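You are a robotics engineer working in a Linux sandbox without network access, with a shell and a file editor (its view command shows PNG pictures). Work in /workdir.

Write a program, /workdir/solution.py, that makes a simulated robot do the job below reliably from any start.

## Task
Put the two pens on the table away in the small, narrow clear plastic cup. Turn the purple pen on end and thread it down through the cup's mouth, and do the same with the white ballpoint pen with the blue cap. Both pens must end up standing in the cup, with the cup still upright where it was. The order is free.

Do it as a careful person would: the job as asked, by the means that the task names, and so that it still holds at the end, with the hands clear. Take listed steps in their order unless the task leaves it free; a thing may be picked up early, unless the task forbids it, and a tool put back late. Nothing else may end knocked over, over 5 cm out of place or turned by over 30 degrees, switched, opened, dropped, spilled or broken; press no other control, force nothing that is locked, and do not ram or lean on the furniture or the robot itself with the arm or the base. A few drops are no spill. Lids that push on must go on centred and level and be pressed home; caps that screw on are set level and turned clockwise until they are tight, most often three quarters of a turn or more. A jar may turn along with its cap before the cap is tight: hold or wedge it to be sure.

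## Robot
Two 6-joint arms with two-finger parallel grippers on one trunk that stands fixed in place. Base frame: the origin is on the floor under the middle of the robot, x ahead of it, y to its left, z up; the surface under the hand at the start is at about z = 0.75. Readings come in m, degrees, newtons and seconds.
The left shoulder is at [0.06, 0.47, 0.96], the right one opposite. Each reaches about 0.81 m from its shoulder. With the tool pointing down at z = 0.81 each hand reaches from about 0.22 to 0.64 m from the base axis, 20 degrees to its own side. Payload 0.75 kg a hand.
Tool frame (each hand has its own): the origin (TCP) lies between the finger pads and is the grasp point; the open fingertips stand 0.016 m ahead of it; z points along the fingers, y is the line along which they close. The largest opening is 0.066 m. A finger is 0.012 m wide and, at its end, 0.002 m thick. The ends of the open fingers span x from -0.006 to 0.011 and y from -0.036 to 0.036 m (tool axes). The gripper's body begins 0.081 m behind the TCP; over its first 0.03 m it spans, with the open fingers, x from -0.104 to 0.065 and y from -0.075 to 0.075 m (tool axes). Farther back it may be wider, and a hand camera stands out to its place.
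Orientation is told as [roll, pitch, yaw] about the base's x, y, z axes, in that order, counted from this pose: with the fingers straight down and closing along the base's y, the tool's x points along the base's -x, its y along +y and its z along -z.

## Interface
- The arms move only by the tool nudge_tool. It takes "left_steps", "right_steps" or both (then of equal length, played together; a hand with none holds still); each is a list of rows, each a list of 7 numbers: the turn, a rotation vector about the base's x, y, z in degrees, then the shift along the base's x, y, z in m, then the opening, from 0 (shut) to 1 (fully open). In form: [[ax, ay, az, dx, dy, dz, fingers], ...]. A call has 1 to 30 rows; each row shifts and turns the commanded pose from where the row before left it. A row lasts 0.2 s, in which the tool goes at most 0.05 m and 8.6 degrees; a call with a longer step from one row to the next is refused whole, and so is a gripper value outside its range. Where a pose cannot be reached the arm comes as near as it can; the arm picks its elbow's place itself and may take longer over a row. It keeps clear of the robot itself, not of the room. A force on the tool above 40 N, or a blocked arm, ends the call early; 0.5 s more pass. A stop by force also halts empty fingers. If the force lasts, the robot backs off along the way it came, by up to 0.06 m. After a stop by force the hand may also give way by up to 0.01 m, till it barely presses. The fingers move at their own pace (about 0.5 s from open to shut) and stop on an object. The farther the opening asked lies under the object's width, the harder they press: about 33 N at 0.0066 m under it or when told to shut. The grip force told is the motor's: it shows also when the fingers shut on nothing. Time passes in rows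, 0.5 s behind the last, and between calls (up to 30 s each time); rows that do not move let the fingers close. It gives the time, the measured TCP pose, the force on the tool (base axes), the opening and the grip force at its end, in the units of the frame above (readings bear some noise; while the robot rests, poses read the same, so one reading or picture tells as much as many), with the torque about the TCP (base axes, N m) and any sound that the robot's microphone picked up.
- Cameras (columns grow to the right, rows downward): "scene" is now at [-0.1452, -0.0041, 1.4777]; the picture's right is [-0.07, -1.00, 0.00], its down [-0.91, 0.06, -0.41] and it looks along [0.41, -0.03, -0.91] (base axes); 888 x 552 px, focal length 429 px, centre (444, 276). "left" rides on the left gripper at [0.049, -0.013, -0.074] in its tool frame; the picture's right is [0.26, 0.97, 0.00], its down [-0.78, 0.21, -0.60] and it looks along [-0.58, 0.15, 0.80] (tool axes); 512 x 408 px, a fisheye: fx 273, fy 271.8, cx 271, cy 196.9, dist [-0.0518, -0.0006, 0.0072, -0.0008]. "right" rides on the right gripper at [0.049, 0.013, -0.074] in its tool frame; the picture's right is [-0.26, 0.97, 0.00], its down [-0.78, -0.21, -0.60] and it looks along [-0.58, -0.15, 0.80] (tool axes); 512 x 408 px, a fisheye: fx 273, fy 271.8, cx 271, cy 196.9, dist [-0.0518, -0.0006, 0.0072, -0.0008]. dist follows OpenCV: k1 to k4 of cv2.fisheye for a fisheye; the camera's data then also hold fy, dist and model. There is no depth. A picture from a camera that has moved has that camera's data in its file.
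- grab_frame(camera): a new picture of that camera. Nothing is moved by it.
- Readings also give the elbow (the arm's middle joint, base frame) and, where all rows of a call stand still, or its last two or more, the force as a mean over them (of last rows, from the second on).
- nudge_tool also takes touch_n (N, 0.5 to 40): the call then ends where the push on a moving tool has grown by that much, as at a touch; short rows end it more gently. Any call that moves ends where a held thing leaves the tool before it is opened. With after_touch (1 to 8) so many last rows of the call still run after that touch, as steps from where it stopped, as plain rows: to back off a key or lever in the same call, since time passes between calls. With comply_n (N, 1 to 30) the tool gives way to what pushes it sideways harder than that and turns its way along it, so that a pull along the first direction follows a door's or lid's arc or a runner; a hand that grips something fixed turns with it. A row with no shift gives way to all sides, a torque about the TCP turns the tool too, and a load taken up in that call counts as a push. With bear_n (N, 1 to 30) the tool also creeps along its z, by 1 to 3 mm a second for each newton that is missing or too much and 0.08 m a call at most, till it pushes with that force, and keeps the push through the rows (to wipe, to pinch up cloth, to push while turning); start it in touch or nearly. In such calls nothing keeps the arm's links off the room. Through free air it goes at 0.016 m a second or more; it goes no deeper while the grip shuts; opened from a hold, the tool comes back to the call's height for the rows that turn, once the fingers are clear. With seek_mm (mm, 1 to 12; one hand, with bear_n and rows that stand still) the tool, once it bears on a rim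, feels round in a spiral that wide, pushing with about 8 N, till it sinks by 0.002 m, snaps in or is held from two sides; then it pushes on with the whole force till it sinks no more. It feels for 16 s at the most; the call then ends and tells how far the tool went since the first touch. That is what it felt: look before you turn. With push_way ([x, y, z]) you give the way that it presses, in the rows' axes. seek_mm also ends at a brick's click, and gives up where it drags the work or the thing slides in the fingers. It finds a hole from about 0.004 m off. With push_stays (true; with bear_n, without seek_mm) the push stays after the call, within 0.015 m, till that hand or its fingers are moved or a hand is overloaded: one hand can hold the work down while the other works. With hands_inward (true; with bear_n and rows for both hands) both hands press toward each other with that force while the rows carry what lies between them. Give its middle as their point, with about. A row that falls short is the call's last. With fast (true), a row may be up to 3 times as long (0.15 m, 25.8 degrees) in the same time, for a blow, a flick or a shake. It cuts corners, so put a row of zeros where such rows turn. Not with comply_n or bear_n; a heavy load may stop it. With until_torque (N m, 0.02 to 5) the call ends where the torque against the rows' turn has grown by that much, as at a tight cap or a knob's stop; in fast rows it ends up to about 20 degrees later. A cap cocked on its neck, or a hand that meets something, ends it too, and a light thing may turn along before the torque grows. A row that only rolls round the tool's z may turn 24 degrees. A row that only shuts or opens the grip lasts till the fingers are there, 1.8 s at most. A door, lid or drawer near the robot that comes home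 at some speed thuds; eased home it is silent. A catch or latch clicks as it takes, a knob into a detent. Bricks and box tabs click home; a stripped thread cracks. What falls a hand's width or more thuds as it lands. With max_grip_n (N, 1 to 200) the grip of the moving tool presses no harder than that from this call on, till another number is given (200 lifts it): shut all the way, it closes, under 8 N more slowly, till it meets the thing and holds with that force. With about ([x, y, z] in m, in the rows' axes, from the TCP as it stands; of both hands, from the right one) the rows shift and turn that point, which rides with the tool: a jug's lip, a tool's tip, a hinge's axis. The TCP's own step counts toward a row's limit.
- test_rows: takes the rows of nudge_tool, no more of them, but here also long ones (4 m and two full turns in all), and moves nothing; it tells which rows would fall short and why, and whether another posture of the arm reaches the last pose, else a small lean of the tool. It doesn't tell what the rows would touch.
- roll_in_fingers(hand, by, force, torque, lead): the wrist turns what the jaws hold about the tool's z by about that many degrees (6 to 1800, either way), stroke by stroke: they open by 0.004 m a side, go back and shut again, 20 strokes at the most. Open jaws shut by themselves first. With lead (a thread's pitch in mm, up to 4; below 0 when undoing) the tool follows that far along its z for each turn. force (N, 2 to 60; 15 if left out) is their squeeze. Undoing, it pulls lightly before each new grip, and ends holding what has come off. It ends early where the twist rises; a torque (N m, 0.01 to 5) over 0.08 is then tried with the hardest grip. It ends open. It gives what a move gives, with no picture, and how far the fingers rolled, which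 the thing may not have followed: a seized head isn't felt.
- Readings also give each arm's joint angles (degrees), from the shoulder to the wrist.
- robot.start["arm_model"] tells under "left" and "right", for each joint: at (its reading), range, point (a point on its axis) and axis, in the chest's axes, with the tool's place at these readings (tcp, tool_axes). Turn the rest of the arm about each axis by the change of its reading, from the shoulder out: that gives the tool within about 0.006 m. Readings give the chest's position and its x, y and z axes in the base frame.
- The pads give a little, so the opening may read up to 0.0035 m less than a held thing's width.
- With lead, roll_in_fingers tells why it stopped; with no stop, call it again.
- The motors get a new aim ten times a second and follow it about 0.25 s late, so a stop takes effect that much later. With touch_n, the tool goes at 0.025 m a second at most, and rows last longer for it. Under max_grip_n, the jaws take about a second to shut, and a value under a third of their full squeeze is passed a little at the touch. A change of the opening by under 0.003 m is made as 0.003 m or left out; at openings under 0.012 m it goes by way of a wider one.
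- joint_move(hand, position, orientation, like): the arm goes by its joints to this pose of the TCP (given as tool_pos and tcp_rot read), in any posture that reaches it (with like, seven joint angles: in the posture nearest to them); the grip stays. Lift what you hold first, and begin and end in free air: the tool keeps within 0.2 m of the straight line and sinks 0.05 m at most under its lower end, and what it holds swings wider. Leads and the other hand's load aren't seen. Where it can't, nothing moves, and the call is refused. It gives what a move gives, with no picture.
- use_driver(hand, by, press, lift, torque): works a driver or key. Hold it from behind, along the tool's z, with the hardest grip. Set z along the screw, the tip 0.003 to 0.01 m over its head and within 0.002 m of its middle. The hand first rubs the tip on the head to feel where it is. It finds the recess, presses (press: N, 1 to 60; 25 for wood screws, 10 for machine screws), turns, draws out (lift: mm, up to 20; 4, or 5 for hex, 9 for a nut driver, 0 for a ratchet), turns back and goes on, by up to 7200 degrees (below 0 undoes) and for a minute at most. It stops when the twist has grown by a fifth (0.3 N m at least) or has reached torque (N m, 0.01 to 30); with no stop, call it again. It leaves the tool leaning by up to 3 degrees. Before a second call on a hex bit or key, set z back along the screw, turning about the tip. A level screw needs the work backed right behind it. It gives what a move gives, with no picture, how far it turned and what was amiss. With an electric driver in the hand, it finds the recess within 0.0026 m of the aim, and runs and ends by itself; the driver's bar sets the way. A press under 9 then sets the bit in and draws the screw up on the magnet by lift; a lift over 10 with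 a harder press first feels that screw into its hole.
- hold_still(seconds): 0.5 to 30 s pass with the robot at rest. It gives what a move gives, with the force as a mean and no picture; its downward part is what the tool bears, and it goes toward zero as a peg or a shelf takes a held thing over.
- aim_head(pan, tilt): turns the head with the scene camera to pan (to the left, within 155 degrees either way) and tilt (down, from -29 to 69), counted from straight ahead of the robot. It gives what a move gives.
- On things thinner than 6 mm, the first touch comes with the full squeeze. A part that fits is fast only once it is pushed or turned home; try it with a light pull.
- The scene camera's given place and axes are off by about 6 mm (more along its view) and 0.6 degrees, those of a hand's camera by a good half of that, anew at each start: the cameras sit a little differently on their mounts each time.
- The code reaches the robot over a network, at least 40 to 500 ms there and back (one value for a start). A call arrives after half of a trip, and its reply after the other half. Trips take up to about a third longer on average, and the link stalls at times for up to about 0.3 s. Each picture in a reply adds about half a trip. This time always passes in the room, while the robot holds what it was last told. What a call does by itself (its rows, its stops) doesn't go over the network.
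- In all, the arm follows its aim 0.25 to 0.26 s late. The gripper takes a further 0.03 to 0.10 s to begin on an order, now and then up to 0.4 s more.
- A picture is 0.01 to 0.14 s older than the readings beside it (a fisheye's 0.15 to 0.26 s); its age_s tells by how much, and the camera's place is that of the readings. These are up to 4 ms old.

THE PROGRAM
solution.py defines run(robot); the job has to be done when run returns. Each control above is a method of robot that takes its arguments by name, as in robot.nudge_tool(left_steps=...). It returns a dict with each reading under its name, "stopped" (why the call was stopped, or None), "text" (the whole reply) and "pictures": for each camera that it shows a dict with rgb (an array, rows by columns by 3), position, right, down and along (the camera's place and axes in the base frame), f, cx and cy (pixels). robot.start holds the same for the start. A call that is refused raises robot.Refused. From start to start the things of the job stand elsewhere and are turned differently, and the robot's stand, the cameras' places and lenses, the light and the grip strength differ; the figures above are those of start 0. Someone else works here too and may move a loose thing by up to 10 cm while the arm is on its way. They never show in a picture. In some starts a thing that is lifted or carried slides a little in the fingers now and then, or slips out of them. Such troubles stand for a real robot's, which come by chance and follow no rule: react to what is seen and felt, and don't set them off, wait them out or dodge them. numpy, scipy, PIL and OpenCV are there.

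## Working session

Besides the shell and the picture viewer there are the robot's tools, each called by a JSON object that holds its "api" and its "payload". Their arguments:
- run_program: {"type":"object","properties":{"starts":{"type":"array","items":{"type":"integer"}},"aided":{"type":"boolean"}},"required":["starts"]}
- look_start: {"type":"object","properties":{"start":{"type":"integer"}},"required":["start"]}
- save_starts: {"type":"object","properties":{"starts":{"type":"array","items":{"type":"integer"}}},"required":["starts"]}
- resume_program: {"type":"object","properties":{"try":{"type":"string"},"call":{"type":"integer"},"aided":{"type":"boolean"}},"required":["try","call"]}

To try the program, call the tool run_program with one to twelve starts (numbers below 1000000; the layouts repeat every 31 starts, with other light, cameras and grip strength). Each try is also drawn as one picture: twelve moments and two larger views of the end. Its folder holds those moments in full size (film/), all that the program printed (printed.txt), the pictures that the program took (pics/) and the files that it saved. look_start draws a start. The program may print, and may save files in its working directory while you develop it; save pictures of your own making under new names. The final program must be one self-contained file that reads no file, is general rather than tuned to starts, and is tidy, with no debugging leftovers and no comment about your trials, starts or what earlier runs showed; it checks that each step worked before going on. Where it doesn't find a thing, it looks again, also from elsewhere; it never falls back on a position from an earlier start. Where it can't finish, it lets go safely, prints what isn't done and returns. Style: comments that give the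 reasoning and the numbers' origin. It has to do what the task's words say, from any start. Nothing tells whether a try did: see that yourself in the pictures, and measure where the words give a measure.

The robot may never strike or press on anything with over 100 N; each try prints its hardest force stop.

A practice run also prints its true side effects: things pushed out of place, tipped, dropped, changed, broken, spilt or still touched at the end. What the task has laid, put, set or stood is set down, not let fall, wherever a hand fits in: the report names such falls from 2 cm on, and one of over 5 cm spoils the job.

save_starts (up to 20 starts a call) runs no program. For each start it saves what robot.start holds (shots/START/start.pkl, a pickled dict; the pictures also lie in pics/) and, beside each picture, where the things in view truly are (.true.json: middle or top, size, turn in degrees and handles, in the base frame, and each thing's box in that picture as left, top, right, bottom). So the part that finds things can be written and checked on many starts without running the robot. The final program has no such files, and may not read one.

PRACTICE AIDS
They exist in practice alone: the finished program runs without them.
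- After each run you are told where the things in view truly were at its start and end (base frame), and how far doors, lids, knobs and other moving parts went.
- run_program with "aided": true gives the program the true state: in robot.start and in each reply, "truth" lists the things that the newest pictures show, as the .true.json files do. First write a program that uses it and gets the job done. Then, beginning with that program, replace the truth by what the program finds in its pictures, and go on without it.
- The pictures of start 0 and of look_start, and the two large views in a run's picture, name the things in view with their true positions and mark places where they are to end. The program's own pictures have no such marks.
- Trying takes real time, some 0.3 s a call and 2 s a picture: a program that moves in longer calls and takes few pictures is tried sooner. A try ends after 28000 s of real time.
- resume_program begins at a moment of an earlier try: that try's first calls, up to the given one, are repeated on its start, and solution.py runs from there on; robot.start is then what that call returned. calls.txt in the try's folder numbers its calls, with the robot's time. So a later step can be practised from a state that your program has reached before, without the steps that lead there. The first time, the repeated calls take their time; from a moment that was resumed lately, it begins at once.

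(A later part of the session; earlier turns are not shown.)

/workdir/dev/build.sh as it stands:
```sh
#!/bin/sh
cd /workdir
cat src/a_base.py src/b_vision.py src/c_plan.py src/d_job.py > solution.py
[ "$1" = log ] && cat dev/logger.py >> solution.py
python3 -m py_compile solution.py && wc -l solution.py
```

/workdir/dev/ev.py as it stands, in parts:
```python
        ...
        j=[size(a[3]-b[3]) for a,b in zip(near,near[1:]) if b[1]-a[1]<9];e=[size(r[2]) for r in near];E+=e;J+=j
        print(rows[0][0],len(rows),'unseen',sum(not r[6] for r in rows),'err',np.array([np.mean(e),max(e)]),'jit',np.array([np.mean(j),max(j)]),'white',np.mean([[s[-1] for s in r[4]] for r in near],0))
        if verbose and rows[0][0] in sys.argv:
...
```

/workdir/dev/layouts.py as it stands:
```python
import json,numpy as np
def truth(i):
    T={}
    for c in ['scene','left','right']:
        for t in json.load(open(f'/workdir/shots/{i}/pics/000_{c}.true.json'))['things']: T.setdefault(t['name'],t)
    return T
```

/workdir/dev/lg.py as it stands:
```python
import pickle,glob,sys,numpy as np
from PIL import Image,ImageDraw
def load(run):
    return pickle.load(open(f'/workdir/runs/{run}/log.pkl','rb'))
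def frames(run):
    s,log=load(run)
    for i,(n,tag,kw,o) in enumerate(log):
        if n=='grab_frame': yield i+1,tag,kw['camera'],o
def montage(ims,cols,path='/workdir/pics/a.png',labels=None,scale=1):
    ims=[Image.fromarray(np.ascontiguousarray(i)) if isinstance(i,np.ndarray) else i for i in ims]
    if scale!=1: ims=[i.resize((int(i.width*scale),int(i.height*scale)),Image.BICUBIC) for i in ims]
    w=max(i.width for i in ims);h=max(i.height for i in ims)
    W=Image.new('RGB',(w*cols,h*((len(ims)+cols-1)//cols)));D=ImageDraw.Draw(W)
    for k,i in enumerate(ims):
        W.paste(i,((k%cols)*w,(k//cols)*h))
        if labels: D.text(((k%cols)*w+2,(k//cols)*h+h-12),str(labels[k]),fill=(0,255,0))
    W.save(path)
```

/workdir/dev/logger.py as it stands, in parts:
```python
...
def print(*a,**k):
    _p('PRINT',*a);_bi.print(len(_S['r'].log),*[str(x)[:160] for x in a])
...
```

```bash
cd /workdir && cat dev/v.py | head -30; python3 - <<'E'
import re
s=open('dev/ev.py').read()
s=s.replace("""        print(rows[0][0],len(rows)""","""        if not e or not j: print(rows[0][0],len(rows),'NO PAIRS',[(r[1],r[4],r[7]) for r in rows]);continue
        print(rows[0][0],len(rows)""")
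open('dev/ev.py','w').write(s)
E
time python3 dev/ev.py white 2>&1 | tail -50
```

```text
import glob
for f in sorted(glob.glob('/workdir/src/[abc]_*.py')): exec(compile(open(f).read(),f,'exec'))
from lg import *
from layouts import truth
np.set_printoptions(precision=1,suppress=True,linewidth=200)
NAME={'purple':'gel pen','white':'ballpoint pen','cup':'water measure'}
def shot(i): return pickle.load(open(f'/workdir/shots/{i}/start.pkl','rb'))
008_start0 5 NO PAIRS [(101, [[48, 87], [45, 96]], 0.04), (106, [[45, 60], [45, 96]], 0.02), (110, [[45, 96]], 0.02), (116, [[45, 99]], 0.012), (122, [[18, 99]], 0.012)]
008_start1 5 unseen 1 err [3.6 4.1] jit [1.4 1.9] white [54. 85.]
008_start12 6 unseen 0 err [ 8.  10.2] jit [1.3 3. ] white [66.6 88.8]
008_start2 5 unseen 0 err [1.7 2.1] jit [1.5 2.3] white [18. 87.]
008_start24 5 unseen 0 err [1.8 2.4] jit [2.6 3. ] white [ 0. 87.]
008_start28 7 unseen 0 err [3.2 4.4] jit [1.1 2.5] white [34.5 80.5]
009_start12 6 unseen 0 err [ 7.8 11. ] jit [1.3 2. ] white [68.4 85.8]
009_start35 6 unseen 0 err [2.2 3.8] jit [1.8 3. ] white [61.8 87. ]
009_start38 5 unseen 0 err [1.8 2.2] jit [0.6 0.7] white [64.5 76.5]
009_start41 6 unseen 1 err [1.5 2.5] jit [1.7 2.7] white [41.2 87.8]
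009_start42 5 unseen 0 err [2.  3.6] jit [2.4 2.8] white [48. 87.]
009_start48 13 unseen 0 err [2.  2.6] jit [2.5 4.1] white [73.6 57.3]
009_start51 5 unseen 2 err [2.3 3.1] jit [2.1 2.1] white [36.  85.5]
009_start57 5 unseen 0 err [3.  3.3] jit [0.7 1.3] white [62.2 87. ]
011_start65 5 unseen 1 err [2.7 3. ] jit [0.9 0.9] white [47. 82.]
011_start67 5 unseen 0 err [4.1 4.8] jit [0.9 1.3] white [65.2 83.2]
011_start68 5 unseen 1 err [1.7 1.8] jit [0.6 1. ] white [82. 88.]
011_start70 5 unseen 1 err [2.2 2.4] jit [0.6 0.9] white [81. 86.]
011_start71 5 unseen 1 err [1.5 1.7] jit [1.3 1.7] white [68. 86.]
011_start75 5 unseen 0 err [2.  2.8] jit [1.  1.2] white [72. 87.]
011_start76 8 unseen 3 err [2.3 3.2] jit [2.9 3.2] white [42.8 89.2]
011_start77 10 unseen 0 err [2.4 3.5] jit [1.7 2.6] white [54.8 87. ]
011_start78 5 unseen 0 err [2.4 3.2] jit [1.7 3.3] white [74.2 90.8]
011_start80 9 unseen 0 err [3.5 4.7] jit [3.6 4.5] white [28.1 85.9]
011_start81 14 unseen 0 err [2.8 3.7] jit [3.2 5.3] white [22.  85.5]
011_start83 5 unseen 1 err [2.9 3. ] jit [1.1 1.4] white [83. 75.]
ALL err 2.92 7.28 jit 1.91 4.39
real	0m22.149s
user	0m42.054s
sys	0m0.742s
```

```bash
cd /workdir && python3 dev/ev.py white 008_start1 009_start41 009_start51 011_start65 011_start68 011_start70 011_start71 011_start76 011_start83 2>&1 | grep -A9 -E "^(008_start1 |009_start41|009_start51|011_start65|011_start68|011_start70|011_start71|011_start76|011_start83)" | grep -E "^    |unseen [1-9]" | awk 'length<200' | head -80; python3 dev/ev.py purple | tail -30
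```

```text
008_start1 5 unseen 1 err [3.6 4.1] jit [1.4 1.9] white [54. 85.]
    85 [ 3.  -1.   1.1] [127.5 -13.2  37.3] [[48, 51], [45, 90]] [-36.7  27.6 147.6]
    90 [ 3.4 -0.8  2.1] [129.  -16.4  36.2] [[45, 63], [36, 75]] [-26.3  31.   94.7]
    95 [ 3.1 -1.1  1.5] [130.  -16.5  36.4] [[48, 54], [39, 87]] [-4.4  7.4 86.1]
    100 [ 2.5 -1.   1.2] [129.4 -18.3  36.4] [[48, 45], [36, 93]] [-6.   5.9 58.7]
    106 [ 2.3 -0.5  1.1] [129.2 -18.4  36.5] [] [-4.5  5.  18.6]
009_start41 6 unseen 1 err [1.5 2.5] jit [1.7 2.7] white [41.2 87.8]
    85 [6.  1.  2.5] [130.1  -2.2  48.9] [[45, 72], [42, 72]] [ -5.   23.1 172.1]
    90 [-0.1  0.1 -0.6] [133.2   2.8  49.7] [[48, 36], [45, 90]] [ -5.4  20.6 126. ]
    94 [-0.3 -0.2  1.4] [132.8   0.1  49.3] [[45, 45], [45, 90]] [-4.   8.3 95. ]
    97 [-0.1 -0.2  1.3] [132.3  -0.7  49.2] [[33, 45], [45, 84]] [-2.7  8.9 92.9]
    103 [-1.2 -0.5  2.2] [132.4  -2.1  48.5] [[39, 39], [45, 87]] [-3.4  6.5 61.8]
    109 [0.8 0.2 3.2] [131.   -0.9  48.7] [[30, 87]] [ 2.   7.4 27.8]
009_start51 5 unseen 2 err [2.3 3.1] jit [2.1 2.1] white [36.  85.5]
    84 [1.  0.6 4.5] [114.1   7.8  53.9] [[48, 36], [39, 90]] [  7.4  19.6 186.3]
    89 [0.5 0.3 1.4] [115.7   6.5  55. ] [[48, 48], [36, 87]] [ -3.9  19.7 125. ]
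    92 [0.7 1.2 2.8] [114.    5.2  54.9] [[48, 24], [39, 84]] [-3.2  9.8 95.4]
    98 [-0.8  0.6  3. ] [113.6   5.2  54.4] [[36, 87]] [-0.6  7.3 61.6]
    104 [-0.   1.1  3.2] [113.5   5.9  53.8] [[18, 81]] [ 0.9  7.7 28.8]
011_start65 5 unseen 1 err [2.7 3. ] jit [0.9 0.9] white [47. 82.]
    127 [-3.2  0.3  3.7] [120.7 -13.9  28.7] [[48, 33], [42, 78]] [-27.1  36.8 186.2]
    131 [-0.6  0.5  2.7] [120.7 -14.1  30.5] [[48, 69], [45, 84]] [ -6.6  18.4 126.3]
    134 [-0.5  0.8  2.8] [120.2 -14.9  30.4] [[42, 45], [45, 84]] [-3.7  8.9 94.4]
    140 [-1.2  0.5  1.9] [120.8 -14.7  30.9] [[39, 27], [39, 78]] [-3.6  7.2 59.5]
    146 [4.6 0.3 2.2] [120.6  -5.2  34.1] [] [-1.4  6.3 25.7]
011_start68 5 unseen 1 err [1.7 1.8] jit [0.6 1. ] white [82. 88.]
    86 [ 1.5 -1.1  2.8] [116.9  12.3  32. ] [[48, 84], [45, 93]] [-37.7 -21.1 188.5]
    91 [ 1.2 -0.2  1.2] [117.3  13.1  32.6] [[48, 81], [42, 84]] [-14.2 -15.4 126.7]
    95 [0.2 0.5 1.5] [116.5  12.9  33.2] [[45, 84], [45, 93]] [-5.9 -7.7 94.1]
    101 [0.5 0.  1.8] [116.4  12.9  33.1] [[45, 81], [45, 87]] [-5.7 -6.8 59.3]
    107 [-0.4 -0.4  2.3] [115.3  13.3  32.5] [[18, 84]] [-6.5 -8.3 25.8]
011_start70 5 unseen 1 err [2.2 2.4] jit [0.6 0.9] white [81. 86.]
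    30 [2.7 0.2 2.5] [113.3  -5.5  44.1] [[48, 39], [45, 75]] [  4.  -16.9 189.1]
    35 [1.8 0.5 1.5] [114.9  -5.   44. ] [[45, 72], [45, 84]] [ -2.9 -12.  124. ]
    39 [0.5 0.2 1.6] [114.8  -4.1  44.3] [[45, 78], [45, 87]] [-1.1  0.7 93.1]
    45 [0.9 1.  2. ] [115.   -4.   43.9] [[45, 93], [45, 87]] [-0.7  0.2 60.6]
    51 [0.1 0.6 2.1] [115.   -3.7  44.1] [[30, 87]] [ 0.2  5.7 25.7]
011_start71 5 unseen 1 err [1.5 1.7] jit [1.3 1.7] white [68. 86.]
    87 [-2.4  0.   1.3] [112.1 -25.1  26.2] [[48, 72], [39, 78]] [-45.6  29.1 191.2]
    92 [-1.1  0.4  0.7] [112.3 -23.6  26.1] [[45, 90], [36, 87]] [-10.   20.6 126.2]
    95 [-0.7  0.2  1.2] [111.6 -22.3  26.8] [[42, 63], [42, 84]] [-3.4 10.1 93.8]
    101 [-0.9 -1.1  0.9] [112.3 -22.   26.3] [[36, 51], [42, 87]] [-2.3  9.5 59.5]
    107 [-1.7 -0.9  1.6] [112.3 -22.   26.3] [] [-2.   6.4 27.2]
011_start76 8 unseen 3 err [2.3 3.2] jit [2.9 3.2] white [42.8 89.2]
    86 [-2.  -2.5  2.2] [117.4  -5.6  37.2] [[48, 39], [39, 90]] [-19.5  28.4 185.8]
    91 [ 0.6 -1.3  0.6] [118.5  -4.   37.4] [[45, 48], [33, 96]] [ -7.   20.8 124.3]
    95 [ 0.3 -0.6  2.8] [116.7  -6.   37.1] [[39, 45], [39, 84]] [-5.   9.3 94.4]
    98 [-0.  -1.4  3.2] [115.6  -5.7  37. ] [[39, 84]] [-1.8  8.6 93.7]
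    102 [-1.  -0.4  0.9] [119.   -4.9  36. ] [[48, 33], [45, 90]] [-27.2  12.3  98.6]
    106 [-0.4 -1.2  2.9] [116.   -5.1  37. ] [[42, 45], [42, 87]] [-4.7  7.1 95.5]
    112 [-1.4 -0.9  3.5] [115.9  -5.5  37.9] [[39, 84]] [-3.6  7.7 58.2]
    118 [-1.3 -0.4  4. ] [116.   -5.1  37. ] [] [-3.8  6.  26.6]
011_start83 5 unseen 1 err [2.9 3. ] jit [1.1 1.4] white [83. 75.]
    88 [ 0.2 -0.1  2.7] [122.5  13.   40.3] [[48, 75], [45, 84]] [-20.  -30.  183.2]
    93 [-1.2  0.7  2.7] [122.4  13.5  41.1] [[48, 81], [45, 81]] [ -6.7 -22.  127.2]
    96 [-0.5  0.2  2.9] [123.   13.4  40.4] [[45, 81], [45, 66]] [ -3.4 -11.   93.4]
    102 [-1.  -0.7  2.6] [123.1  14.8  40.2] [[45, 87], [45, 78]] [ -4.2 -10.2  59.2]
    108 [-0.6 -0.3  3.5] [122.2  14.5  40.6] [[24, 87]] [-3.1 -8.5 25. ]
008_start0 7 unseen 0 err [2.6 3.3] jit [1.1 1.5] white [140. 140.]
008_start1 5 unseen 0 err [1.4 1.9] jit [1.4 2.5] white [132.8 135.8]
008_start12 7 unseen 0 err [2.4 3.9] jit [1.2 2.3] white [135.6 133.8]
008_start2 5 unseen 0 err [2.7 3.4] jit [2.2 3.9] white [141.  146.2]
008_start24 5 unseen 0 err [1.4 1.6] jit [1.3 2.3] white [144.  148.5]
008_start28 5 unseen 0 err [2.1 2.9] jit [1.6 2.6] white [132. 135.]
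009_start12 5 unseen 0 err [1.5 1.9] jit [1.4 2.3] white [135.8 135.8]
009_start35 5 unseen 0 err [2.  2.3] jit [1.5 1.8] white [141.  144.8]
009_start38 5 unseen 0 err [1.6 2.3] jit [1.4 2.6] white [129.8 128.2]
009_start41 5 unseen 0 err [2.  2.6] jit [1.1 1.9] white [138.  144.8]
009_start42 5 unseen 0 err [1.3 1.9] jit [1.  1.9] white [132.8 138. ]
009_start48 6 unseen 0 err [1.1 1.7] jit [0.9 1.7] white [125.4 122.4]
009_start51 5 unseen 0 err [2.2 2.8] jit [1.  1.5] white [143.2 137.2]
009_start57 6 unseen 0 err [2.3 3.4] jit [2.2 3.9] white [135.6 147. ]
011_start65 5 unseen 0 err [1.7 3. ] jit [1.7 2. ] white [138.  133.5]
011_start67 5 unseen 0 err [2.3 3. ] jit [1.8 2.3] white [130.5 133.5]
011_start68 5 unseen 0 err [1.  1.4] jit [1.2 2. ] white [129.  131.2]
011_start70 6 unseen 0 err [1.4 2.7] jit [1.4 3.2] white [136.8 127.2]
011_start71 5 unseen 0 err [2.9 3.5] jit [1.3 1.7] white [129. 135.]
011_start75 6 unseen 0 err [1.  2.4] jit [1.6 3.1] white [139.8 143.4]
011_start76 5 unseen 0 err [1.4 2.3] jit [1.7 1.9] white [143.2 147. ]
011_start77 5 unseen 0 err [2.1 2.9] jit [1.9 2.2] white [128.2 135.8]
011_start78 5 unseen 0 err [1.  1.6] jit [1.7 2. ] white [134.2 131.2]
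011_start80 5 unseen 0 err [3.6 4. ] jit [0.7 1.2] white [137.2 141. ]
011_start81 5 unseen 0 err [1.3 1.6] jit [2.2 3.3] white [141.  138.8]
011_start83 5 unseen 0 err [1.1 1.9] jit [0.8 1.1] white [132.8 138. ]
ALL err 1.82 3.40 jit 1.44 3.02
```

```bash
cd /workdir && dev/build.sh && cat dev/mock.py | head -80
```

```text
1222 solution.py
import inspect,glob,sys,time,pickle
sys.path.insert(0,'/workdir/dev')
for f in sorted(glob.glob('/workdir/src/[abcd]_*.py')): exec(compile(open(f).read(),f,'exec'))
from layouts import truth
np.set_printoptions(precision=1,suppress=True,linewidth=200)
NAME={'purple':'gel pen','white':'ballpoint pen'}
class R:
    class Refused(Exception): pass
    def __init__(s,i,move=None):
        s.start=pickle.load(open(f'/workdir/shots/{i}/start.pkl','rb'));T=truth(i)
        s.cup=np.array(T['water measure']['centre']);s.cup[2]=.75
        s.pens={k:Pen(k,np.array(T[n]['centre']),heading(T[n]['yaw']+90)) for k,n in NAME.items()}
        if move: move(s)
        s.pose={h:(Arm(None,h,s.start).place,Arm(None,h,s.start).axes) for h in HANDS};s.cmd=dict(s.pose);s.gap={h:.066 for h in HANDS};s.held={}
        s.clutter=[(np.array(t['centre']),np.array(t['size'])/2,rot_z(t['yaw']),n) for n,t in T.items() if n not in ('water measure',*NAME.values()) and 'centre' in t and 'size' in t and t['size'][2]>.012];s.near=(9,'');s.rows=0;s.calls=0;s.pics=0;s.minpitch=180;s.maxstep=0;s.bad=0;s.low=9;s.q={h:inverse(h,*s.pose[h]) for h in HANDS};s.between=9;s.maxz=0;s.minx=9
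    def aim_head(s,**k): return {}
    def grab_frame(s,camera): s.pics+=1;return {'pictures':s.start['pictures']}
    def nudge_tool(s,**k):
        h='left' if 'left_steps' in k else 'right';s.calls+=1
        for r in k[h+'_steps']:
            assert size(r[:3])<=8.6 and size(r[3:6])<=.05
            p,M=s.cmd[h];p=p+r[3:6];M=turn(r[:3])@M;s.cmd[h]=p,M;s.rows+=1
            q=inverse(h,p,M)
            if q is not None:
                W=np.array([.3,2.2,.8,.3,.5,.35]);q=np.clip(s.q[h],q-W/2+[0,1,0,0,0,0],q+W/2+[0,1,0,0,0,0]);p,M=forward(h,q)
            s.pose[h]=p,M
            if q is None: s.bad+=1
            else:
                s.minpitch=min(s.minpitch,q[4]);s.maxstep=max(s.maxstep,abs(q-s.q[h]).max());s.q[h]=q
            g=r[6]*.066
            if g==0 and h not in s.held:
                for kk,pen in s.pens.items():
                    if segment_distance(p,*pen.ends())<.02:
                        L=pen.into(p,M);a=rot_y(-8)@L.axis if False else L.axis;s.held[h]=L
            if h in s.held:
                if g>2*s.held[h].radius: del s.held[h]
                else:
                    g=2*s.held[h].radius;s.pens[s.held[h].kind]=s.held[h].out_of(p,M);s.maxz=max(s.maxz,p[2]);s.minx=min(s.minx,p[0])
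            s.gap[h]=g
            (a,ra),(b,rb)=[balls(*s.pose[x],s.held.get(x)) for x in HANDS]
            pts,rr=balls(p,M,s.held.get(h))
            for c,hs,Rm,n in s.clutter:
                dd=np.linalg.norm((abs((pts-c)@Rm)-hs).clip(0),axis=1)-rr
                if 'bowl' in n: dd=np.hypot((np.linalg.norm(flat(pts-c),axis=1)-.12).clip(0),(pts[:,2]-.825).clip(0))-rr
                if dd.min()<s.near[0]: s.near=(dd.min(),f"{n} {h} ball {dd.argmin()} z {pts[dd.argmin(),2]-rr[dd.argmin()]:.3f} off {size(flat(pts[dd.argmin()]-c)):.3f} "+'/'.join(x.function for x in inspect.stack(0)[2:5]))
            s.between=min(s.between,(np.linalg.norm(a[:,None]-b,axis=-1)-ra[:,None]-rb).min())
        o={'stopped':None,'text':''}
        for h in HANDS:
            p,M=s.pose[h]
            o.update({h+'_tool_pos':np.maximum(p,[-9,-9,.766]),h+'_tcp_rot':Rotation.from_matrix(M@np.diag([-1.,1,-1])).as_euler('xyz',degrees=True),h+'_finger_gap':s.gap[h],h+'_force':[0,0,max(0,.766-p[2])*1300+4],h+'_joint angles':np.insert(s.q[h],2,0)})
        return o
def find_cup(v,m,sp): return r.cup.copy(),.8
def fit_cup(v,f): return r.cup.copy()
def cup_score(*a): return .8
def anchor(v,f): return v,.8
def find_lying(v,k,c): p=r.pens[k];return Pen(k,p.middle,p.axis) if p.middle[2]<.77 else None
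def measure(vs,e,reach,lean,resting=False):
    p=r.pens[e.kind];return Pen(e.kind,p.middle,p.axis),[{'purple':.1}]*len(vs)*int(size(p.middle-e.middle)<.05)
def find_standing(v,k,c):
    p=r.pens[k];return Pen(k,p.middle-c,p.axis) if size(flat(p.middle-c))<.02 and p.middle[2]<.85 else None
View.bare=np.ones((552,888),np.float32)
if __name__=='__main__':
  for i in map(int,sys.argv[1:]) if sys.argv[1:] else range(31):
    r=R(i);t=time.time();msgs=[];_print=__builtins__.print
    print=lambda *a:msgs.append(' '.join(map(str,a)))
    run(r);print=_print
    print(i,'rows',r.rows,'calls',r.calls,'pics',r.pics,'pitch %.0f step %.0f bad %d between %.3f maxz %.2f minx %.2f'%(r.minpitch,r.maxstep,r.bad,r.between,r.maxz,r.minx),'%.3f %s'%r.near,[m for m in msgs if 'stands' not in m][:3],'%.0fs'%(time.time()-t))
```

```bash
cd /workdir && cp -r src /tmp/src_012 && (python3 dev/mock.py $(seq 0 15) > /tmp/m1.txt 2>&1 & python3 dev/mock.py $(seq 16 30) > /tmp/m2.txt 2>&1; wait); cat /tmp/m1.txt /tmp/m2.txt | cut -c1-220; dev/build.sh log; cat dev/o.sh
```

```text
0 rows 514 calls 74 pics 34 pitch 29 step 9 bad 0 between 0.115 maxz 1.10 minx 0.30 0.034 PAID stamp left ball 3 z 0.829 off 0.087 glide/pick/fetch [] 3s
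1 rows 517 calls 72 pics 34 pitch 36 step 7 bad 0 between 0.098 maxz 1.11 minx 0.27 0.039 ink pad left ball 1 z 0.765 off 0.140 glide/touch_down/pick [] 3s
2 rows 498 calls 72 pics 34 pitch 37 step 7 bad 0 between 0.113 maxz 1.06 minx 0.36 0.033 PAID stamp left ball 12 z 0.858 off 0.054 glide/insert/deliver [] 2s
3 rows 496 calls 72 pics 34 pitch 37 step 7 bad 0 between 0.092 maxz 1.06 minx 0.40 0.091 PAID stamp left ball 7 z 0.829 off 0.146 glide/touch_down/pick [] 2s
4 rows 507 calls 73 pics 34 pitch 39 step 9 bad 0 between 0.103 maxz 1.11 minx 0.30 0.011 ink pad left ball 13 z 0.745 off 0.083 fingers/pick/fetch [] 2s
5 rows 527 calls 73 pics 34 pitch 27 step 9 bad 0 between 0.095 maxz 1.06 minx 0.35 0.026 PAID stamp left ball 3 z 0.829 off 0.080 shift/touch_down/pick [] 2s
6 rows 545 calls 74 pics 34 pitch 27 step 6 bad 0 between 0.074 maxz 1.06 minx 0.31 0.078 PAID stamp left ball 3 z 0.829 off 0.138 glide/touch_down/pick [] 2s
7 rows 518 calls 74 pics 34 pitch 26 step 9 bad 0 between 0.094 maxz 1.06 minx 0.35 -0.003 PAID stamp left ball 10 z 0.825 off 0.027 glide/touch_down/pick [] 2s
8 rows 512 calls 73 pics 34 pitch 38 step 6 bad 0 between 0.100 maxz 1.06 minx 0.29 0.073 fruit bowl right ball 19 z 0.761 off 0.203 glide/pick/fetch [] 2s
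9 rows 499 calls 72 pics 34 pitch 27 step 7 bad 0 between 0.095 maxz 1.06 minx 0.45 0.065 PAID stamp left ball 7 z 0.829 off 0.125 glide/touch_down/pick [] 2s
10 rows 513 calls 73 pics 34 pitch 28 step 6 bad 0 between 0.099 maxz 1.11 minx 0.39 0.049 PAID stamp left ball 3 z 0.829 off 0.107 glide/touch_down/pick [] 2s
11 rows 503 calls 72 pics 34 pitch 36 step 7 bad 0 between 0.097 maxz 1.06 minx 0.39 0.002 fruit bowl right ball 10 z 0.825 off 0.131 glide/touch_down/pick [] 3s
12 rows 508 calls 72 pics 34 pitch 35 step 7 bad 0 between 0.101 maxz 1.06 minx 0.38 0.022 ink pad left ball 5 z 0.765 off 0.098 shift/touch_down/pick [] 3s
13 rows 508 calls 72 pics 34 pitch 36 step 9 bad 0 between 0.100 maxz 1.06 minx 0.37 0.042 fruit bowl right ball 9 z 0.835 off 0.177 glide/insert/deliver [] 3s
14 rows 494 calls 72 pics 34 pitch 37 step 7 bad 0 between 0.105 maxz 1.10 minx 0.29 0.020 ink pad left ball 5 z 0.765 off 0.123 glide/touch_down/pick [] 3s
15 rows 514 calls 72 pics 34 pitch 28 step 8 bad 0 between 0.093 maxz 1.06 minx 0.34 0.096 PAID stamp left ball 3 z 0.829 off 0.156 glide/touch_down/pick [] 3s
16 rows 521 calls 73 pics 34 pitch 26 step 8 bad 0 between 0.094 maxz 1.06 minx 0.32 0.023 fruit bowl right ball 9 z 0.833 off 0.155 glide/go/steer [] 3s
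17 rows 498 calls 72 pics 34 pitch 35 step 7 bad 0 between 0.101 maxz 1.06 minx 0.25 -0.000 fruit bowl right ball 10 z 0.825 off 0.078 glide/touch_down/pick [] 3s
18 rows 521 calls 73 pics 34 pitch 37 step 9 bad 0 between 0.076 maxz 1.11 minx 0.33 0.037 PAID stamp left ball 10 z 0.825 off 0.094 glide/touch_down/pick [] 2s
19 rows 504 calls 73 pics 34 pitch 25 step 7 bad 0 between 0.107 maxz 1.11 minx 0.28 0.077 ink pad left ball 19 z 0.761 off 0.172 glide/pick/fetch [] 2s
20 rows 506 calls 72 pics 34 pitch 29 step 8 bad 0 between 0.057 maxz 1.06 minx 0.43 0.007 ink pad left ball 5 z 0.765 off 0.087 glide/touch_down/pick [] 2s
21 rows 505 calls 73 pics 34 pitch 25 step 9 bad 0 between 0.089 maxz 1.06 minx 0.34 0.112 PAID stamp left ball 0 z 0.927 off 0.087 sweep/travel/park [] 2s
22 rows 513 calls 72 pics 34 pitch 29 step 9 bad 0 between 0.089 maxz 1.06 minx 0.43 0.077 PAID stamp right ball 19 z 0.814 off 0.119 glide/pick/fetch [] 3s
23 rows 541 calls 77 pics 34 pitch 34 step 8 bad 0 between 0.077 maxz 1.14 minx 0.34 0.045 ink pad left ball 10 z 0.810 off 0.085 glide/touch_down/pick [] 3s
24 rows 521 calls 73 pics 34 pitch 30 step 6 bad 0 between 0.094 maxz 1.11 minx 0.34 0.058 fruit bowl right ball 19 z 0.864 off 0.167 sweep/travel/bring [] 2s
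25 rows 521 calls 73 pics 34 pitch 17 step 8 bad 0 between 0.096 maxz 1.13 minx 0.28 0.067 PAID stamp left ball 3 z 0.825 off 0.127 shift/touch_down/pick [] 2s
26 rows 525 calls 74 pics 34 pitch 21 step 9 bad 0 between 0.099 maxz 1.06 minx 0.30 0.008 PAID stamp left ball 3 z 0.829 off 0.056 shift/touch_down/pick [] 2s
27 rows 512 calls 72 pics 34 pitch 26 step 6 bad 0 between 0.089 maxz 1.06 minx 0.37 0.038 PAID stamp left ball 3 z 0.829 off 0.096 glide/touch_down/pick [] 3s
28 rows 498 calls 72 pics 34 pitch 26 step 8 bad 0 between 0.097 maxz 1.06 minx 0.37 0.026 fruit bowl right ball 10 z 0.825 off 0.168 glide/touch_down/pick [] 3s
29 rows 510 calls 72 pics 34 pitch 25 step 7 bad 0 between 0.079 maxz 1.12 minx 0.29 0.061 ink pad left ball 19 z 0.760 off 0.162 glide/pick/fetch [] 3s
30 rows 525 calls 76 pics 34 pitch 26 step 9 bad 0 between 0.110 maxz 1.11 minx 0.33 0.034 fruit bowl right ball 7 z 0.829 off 0.175 glide/touch_down/pick [] 3s
1272 solution.py
#!/bin/sh
# o.sh run pattern
grep -E "$2" /workdir/runs/$1/out.txt | sed -e 's/np.float[0-9]*(\([0-9]*\.[0-9][0-9]\?\)[0-9]*)/\1/' -e 's/  */ /g' -e 's/Grasp(cost=//' -e 's/ cup \[.*//' -e 's/Starting this step anew//' | cut -c1-150
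```

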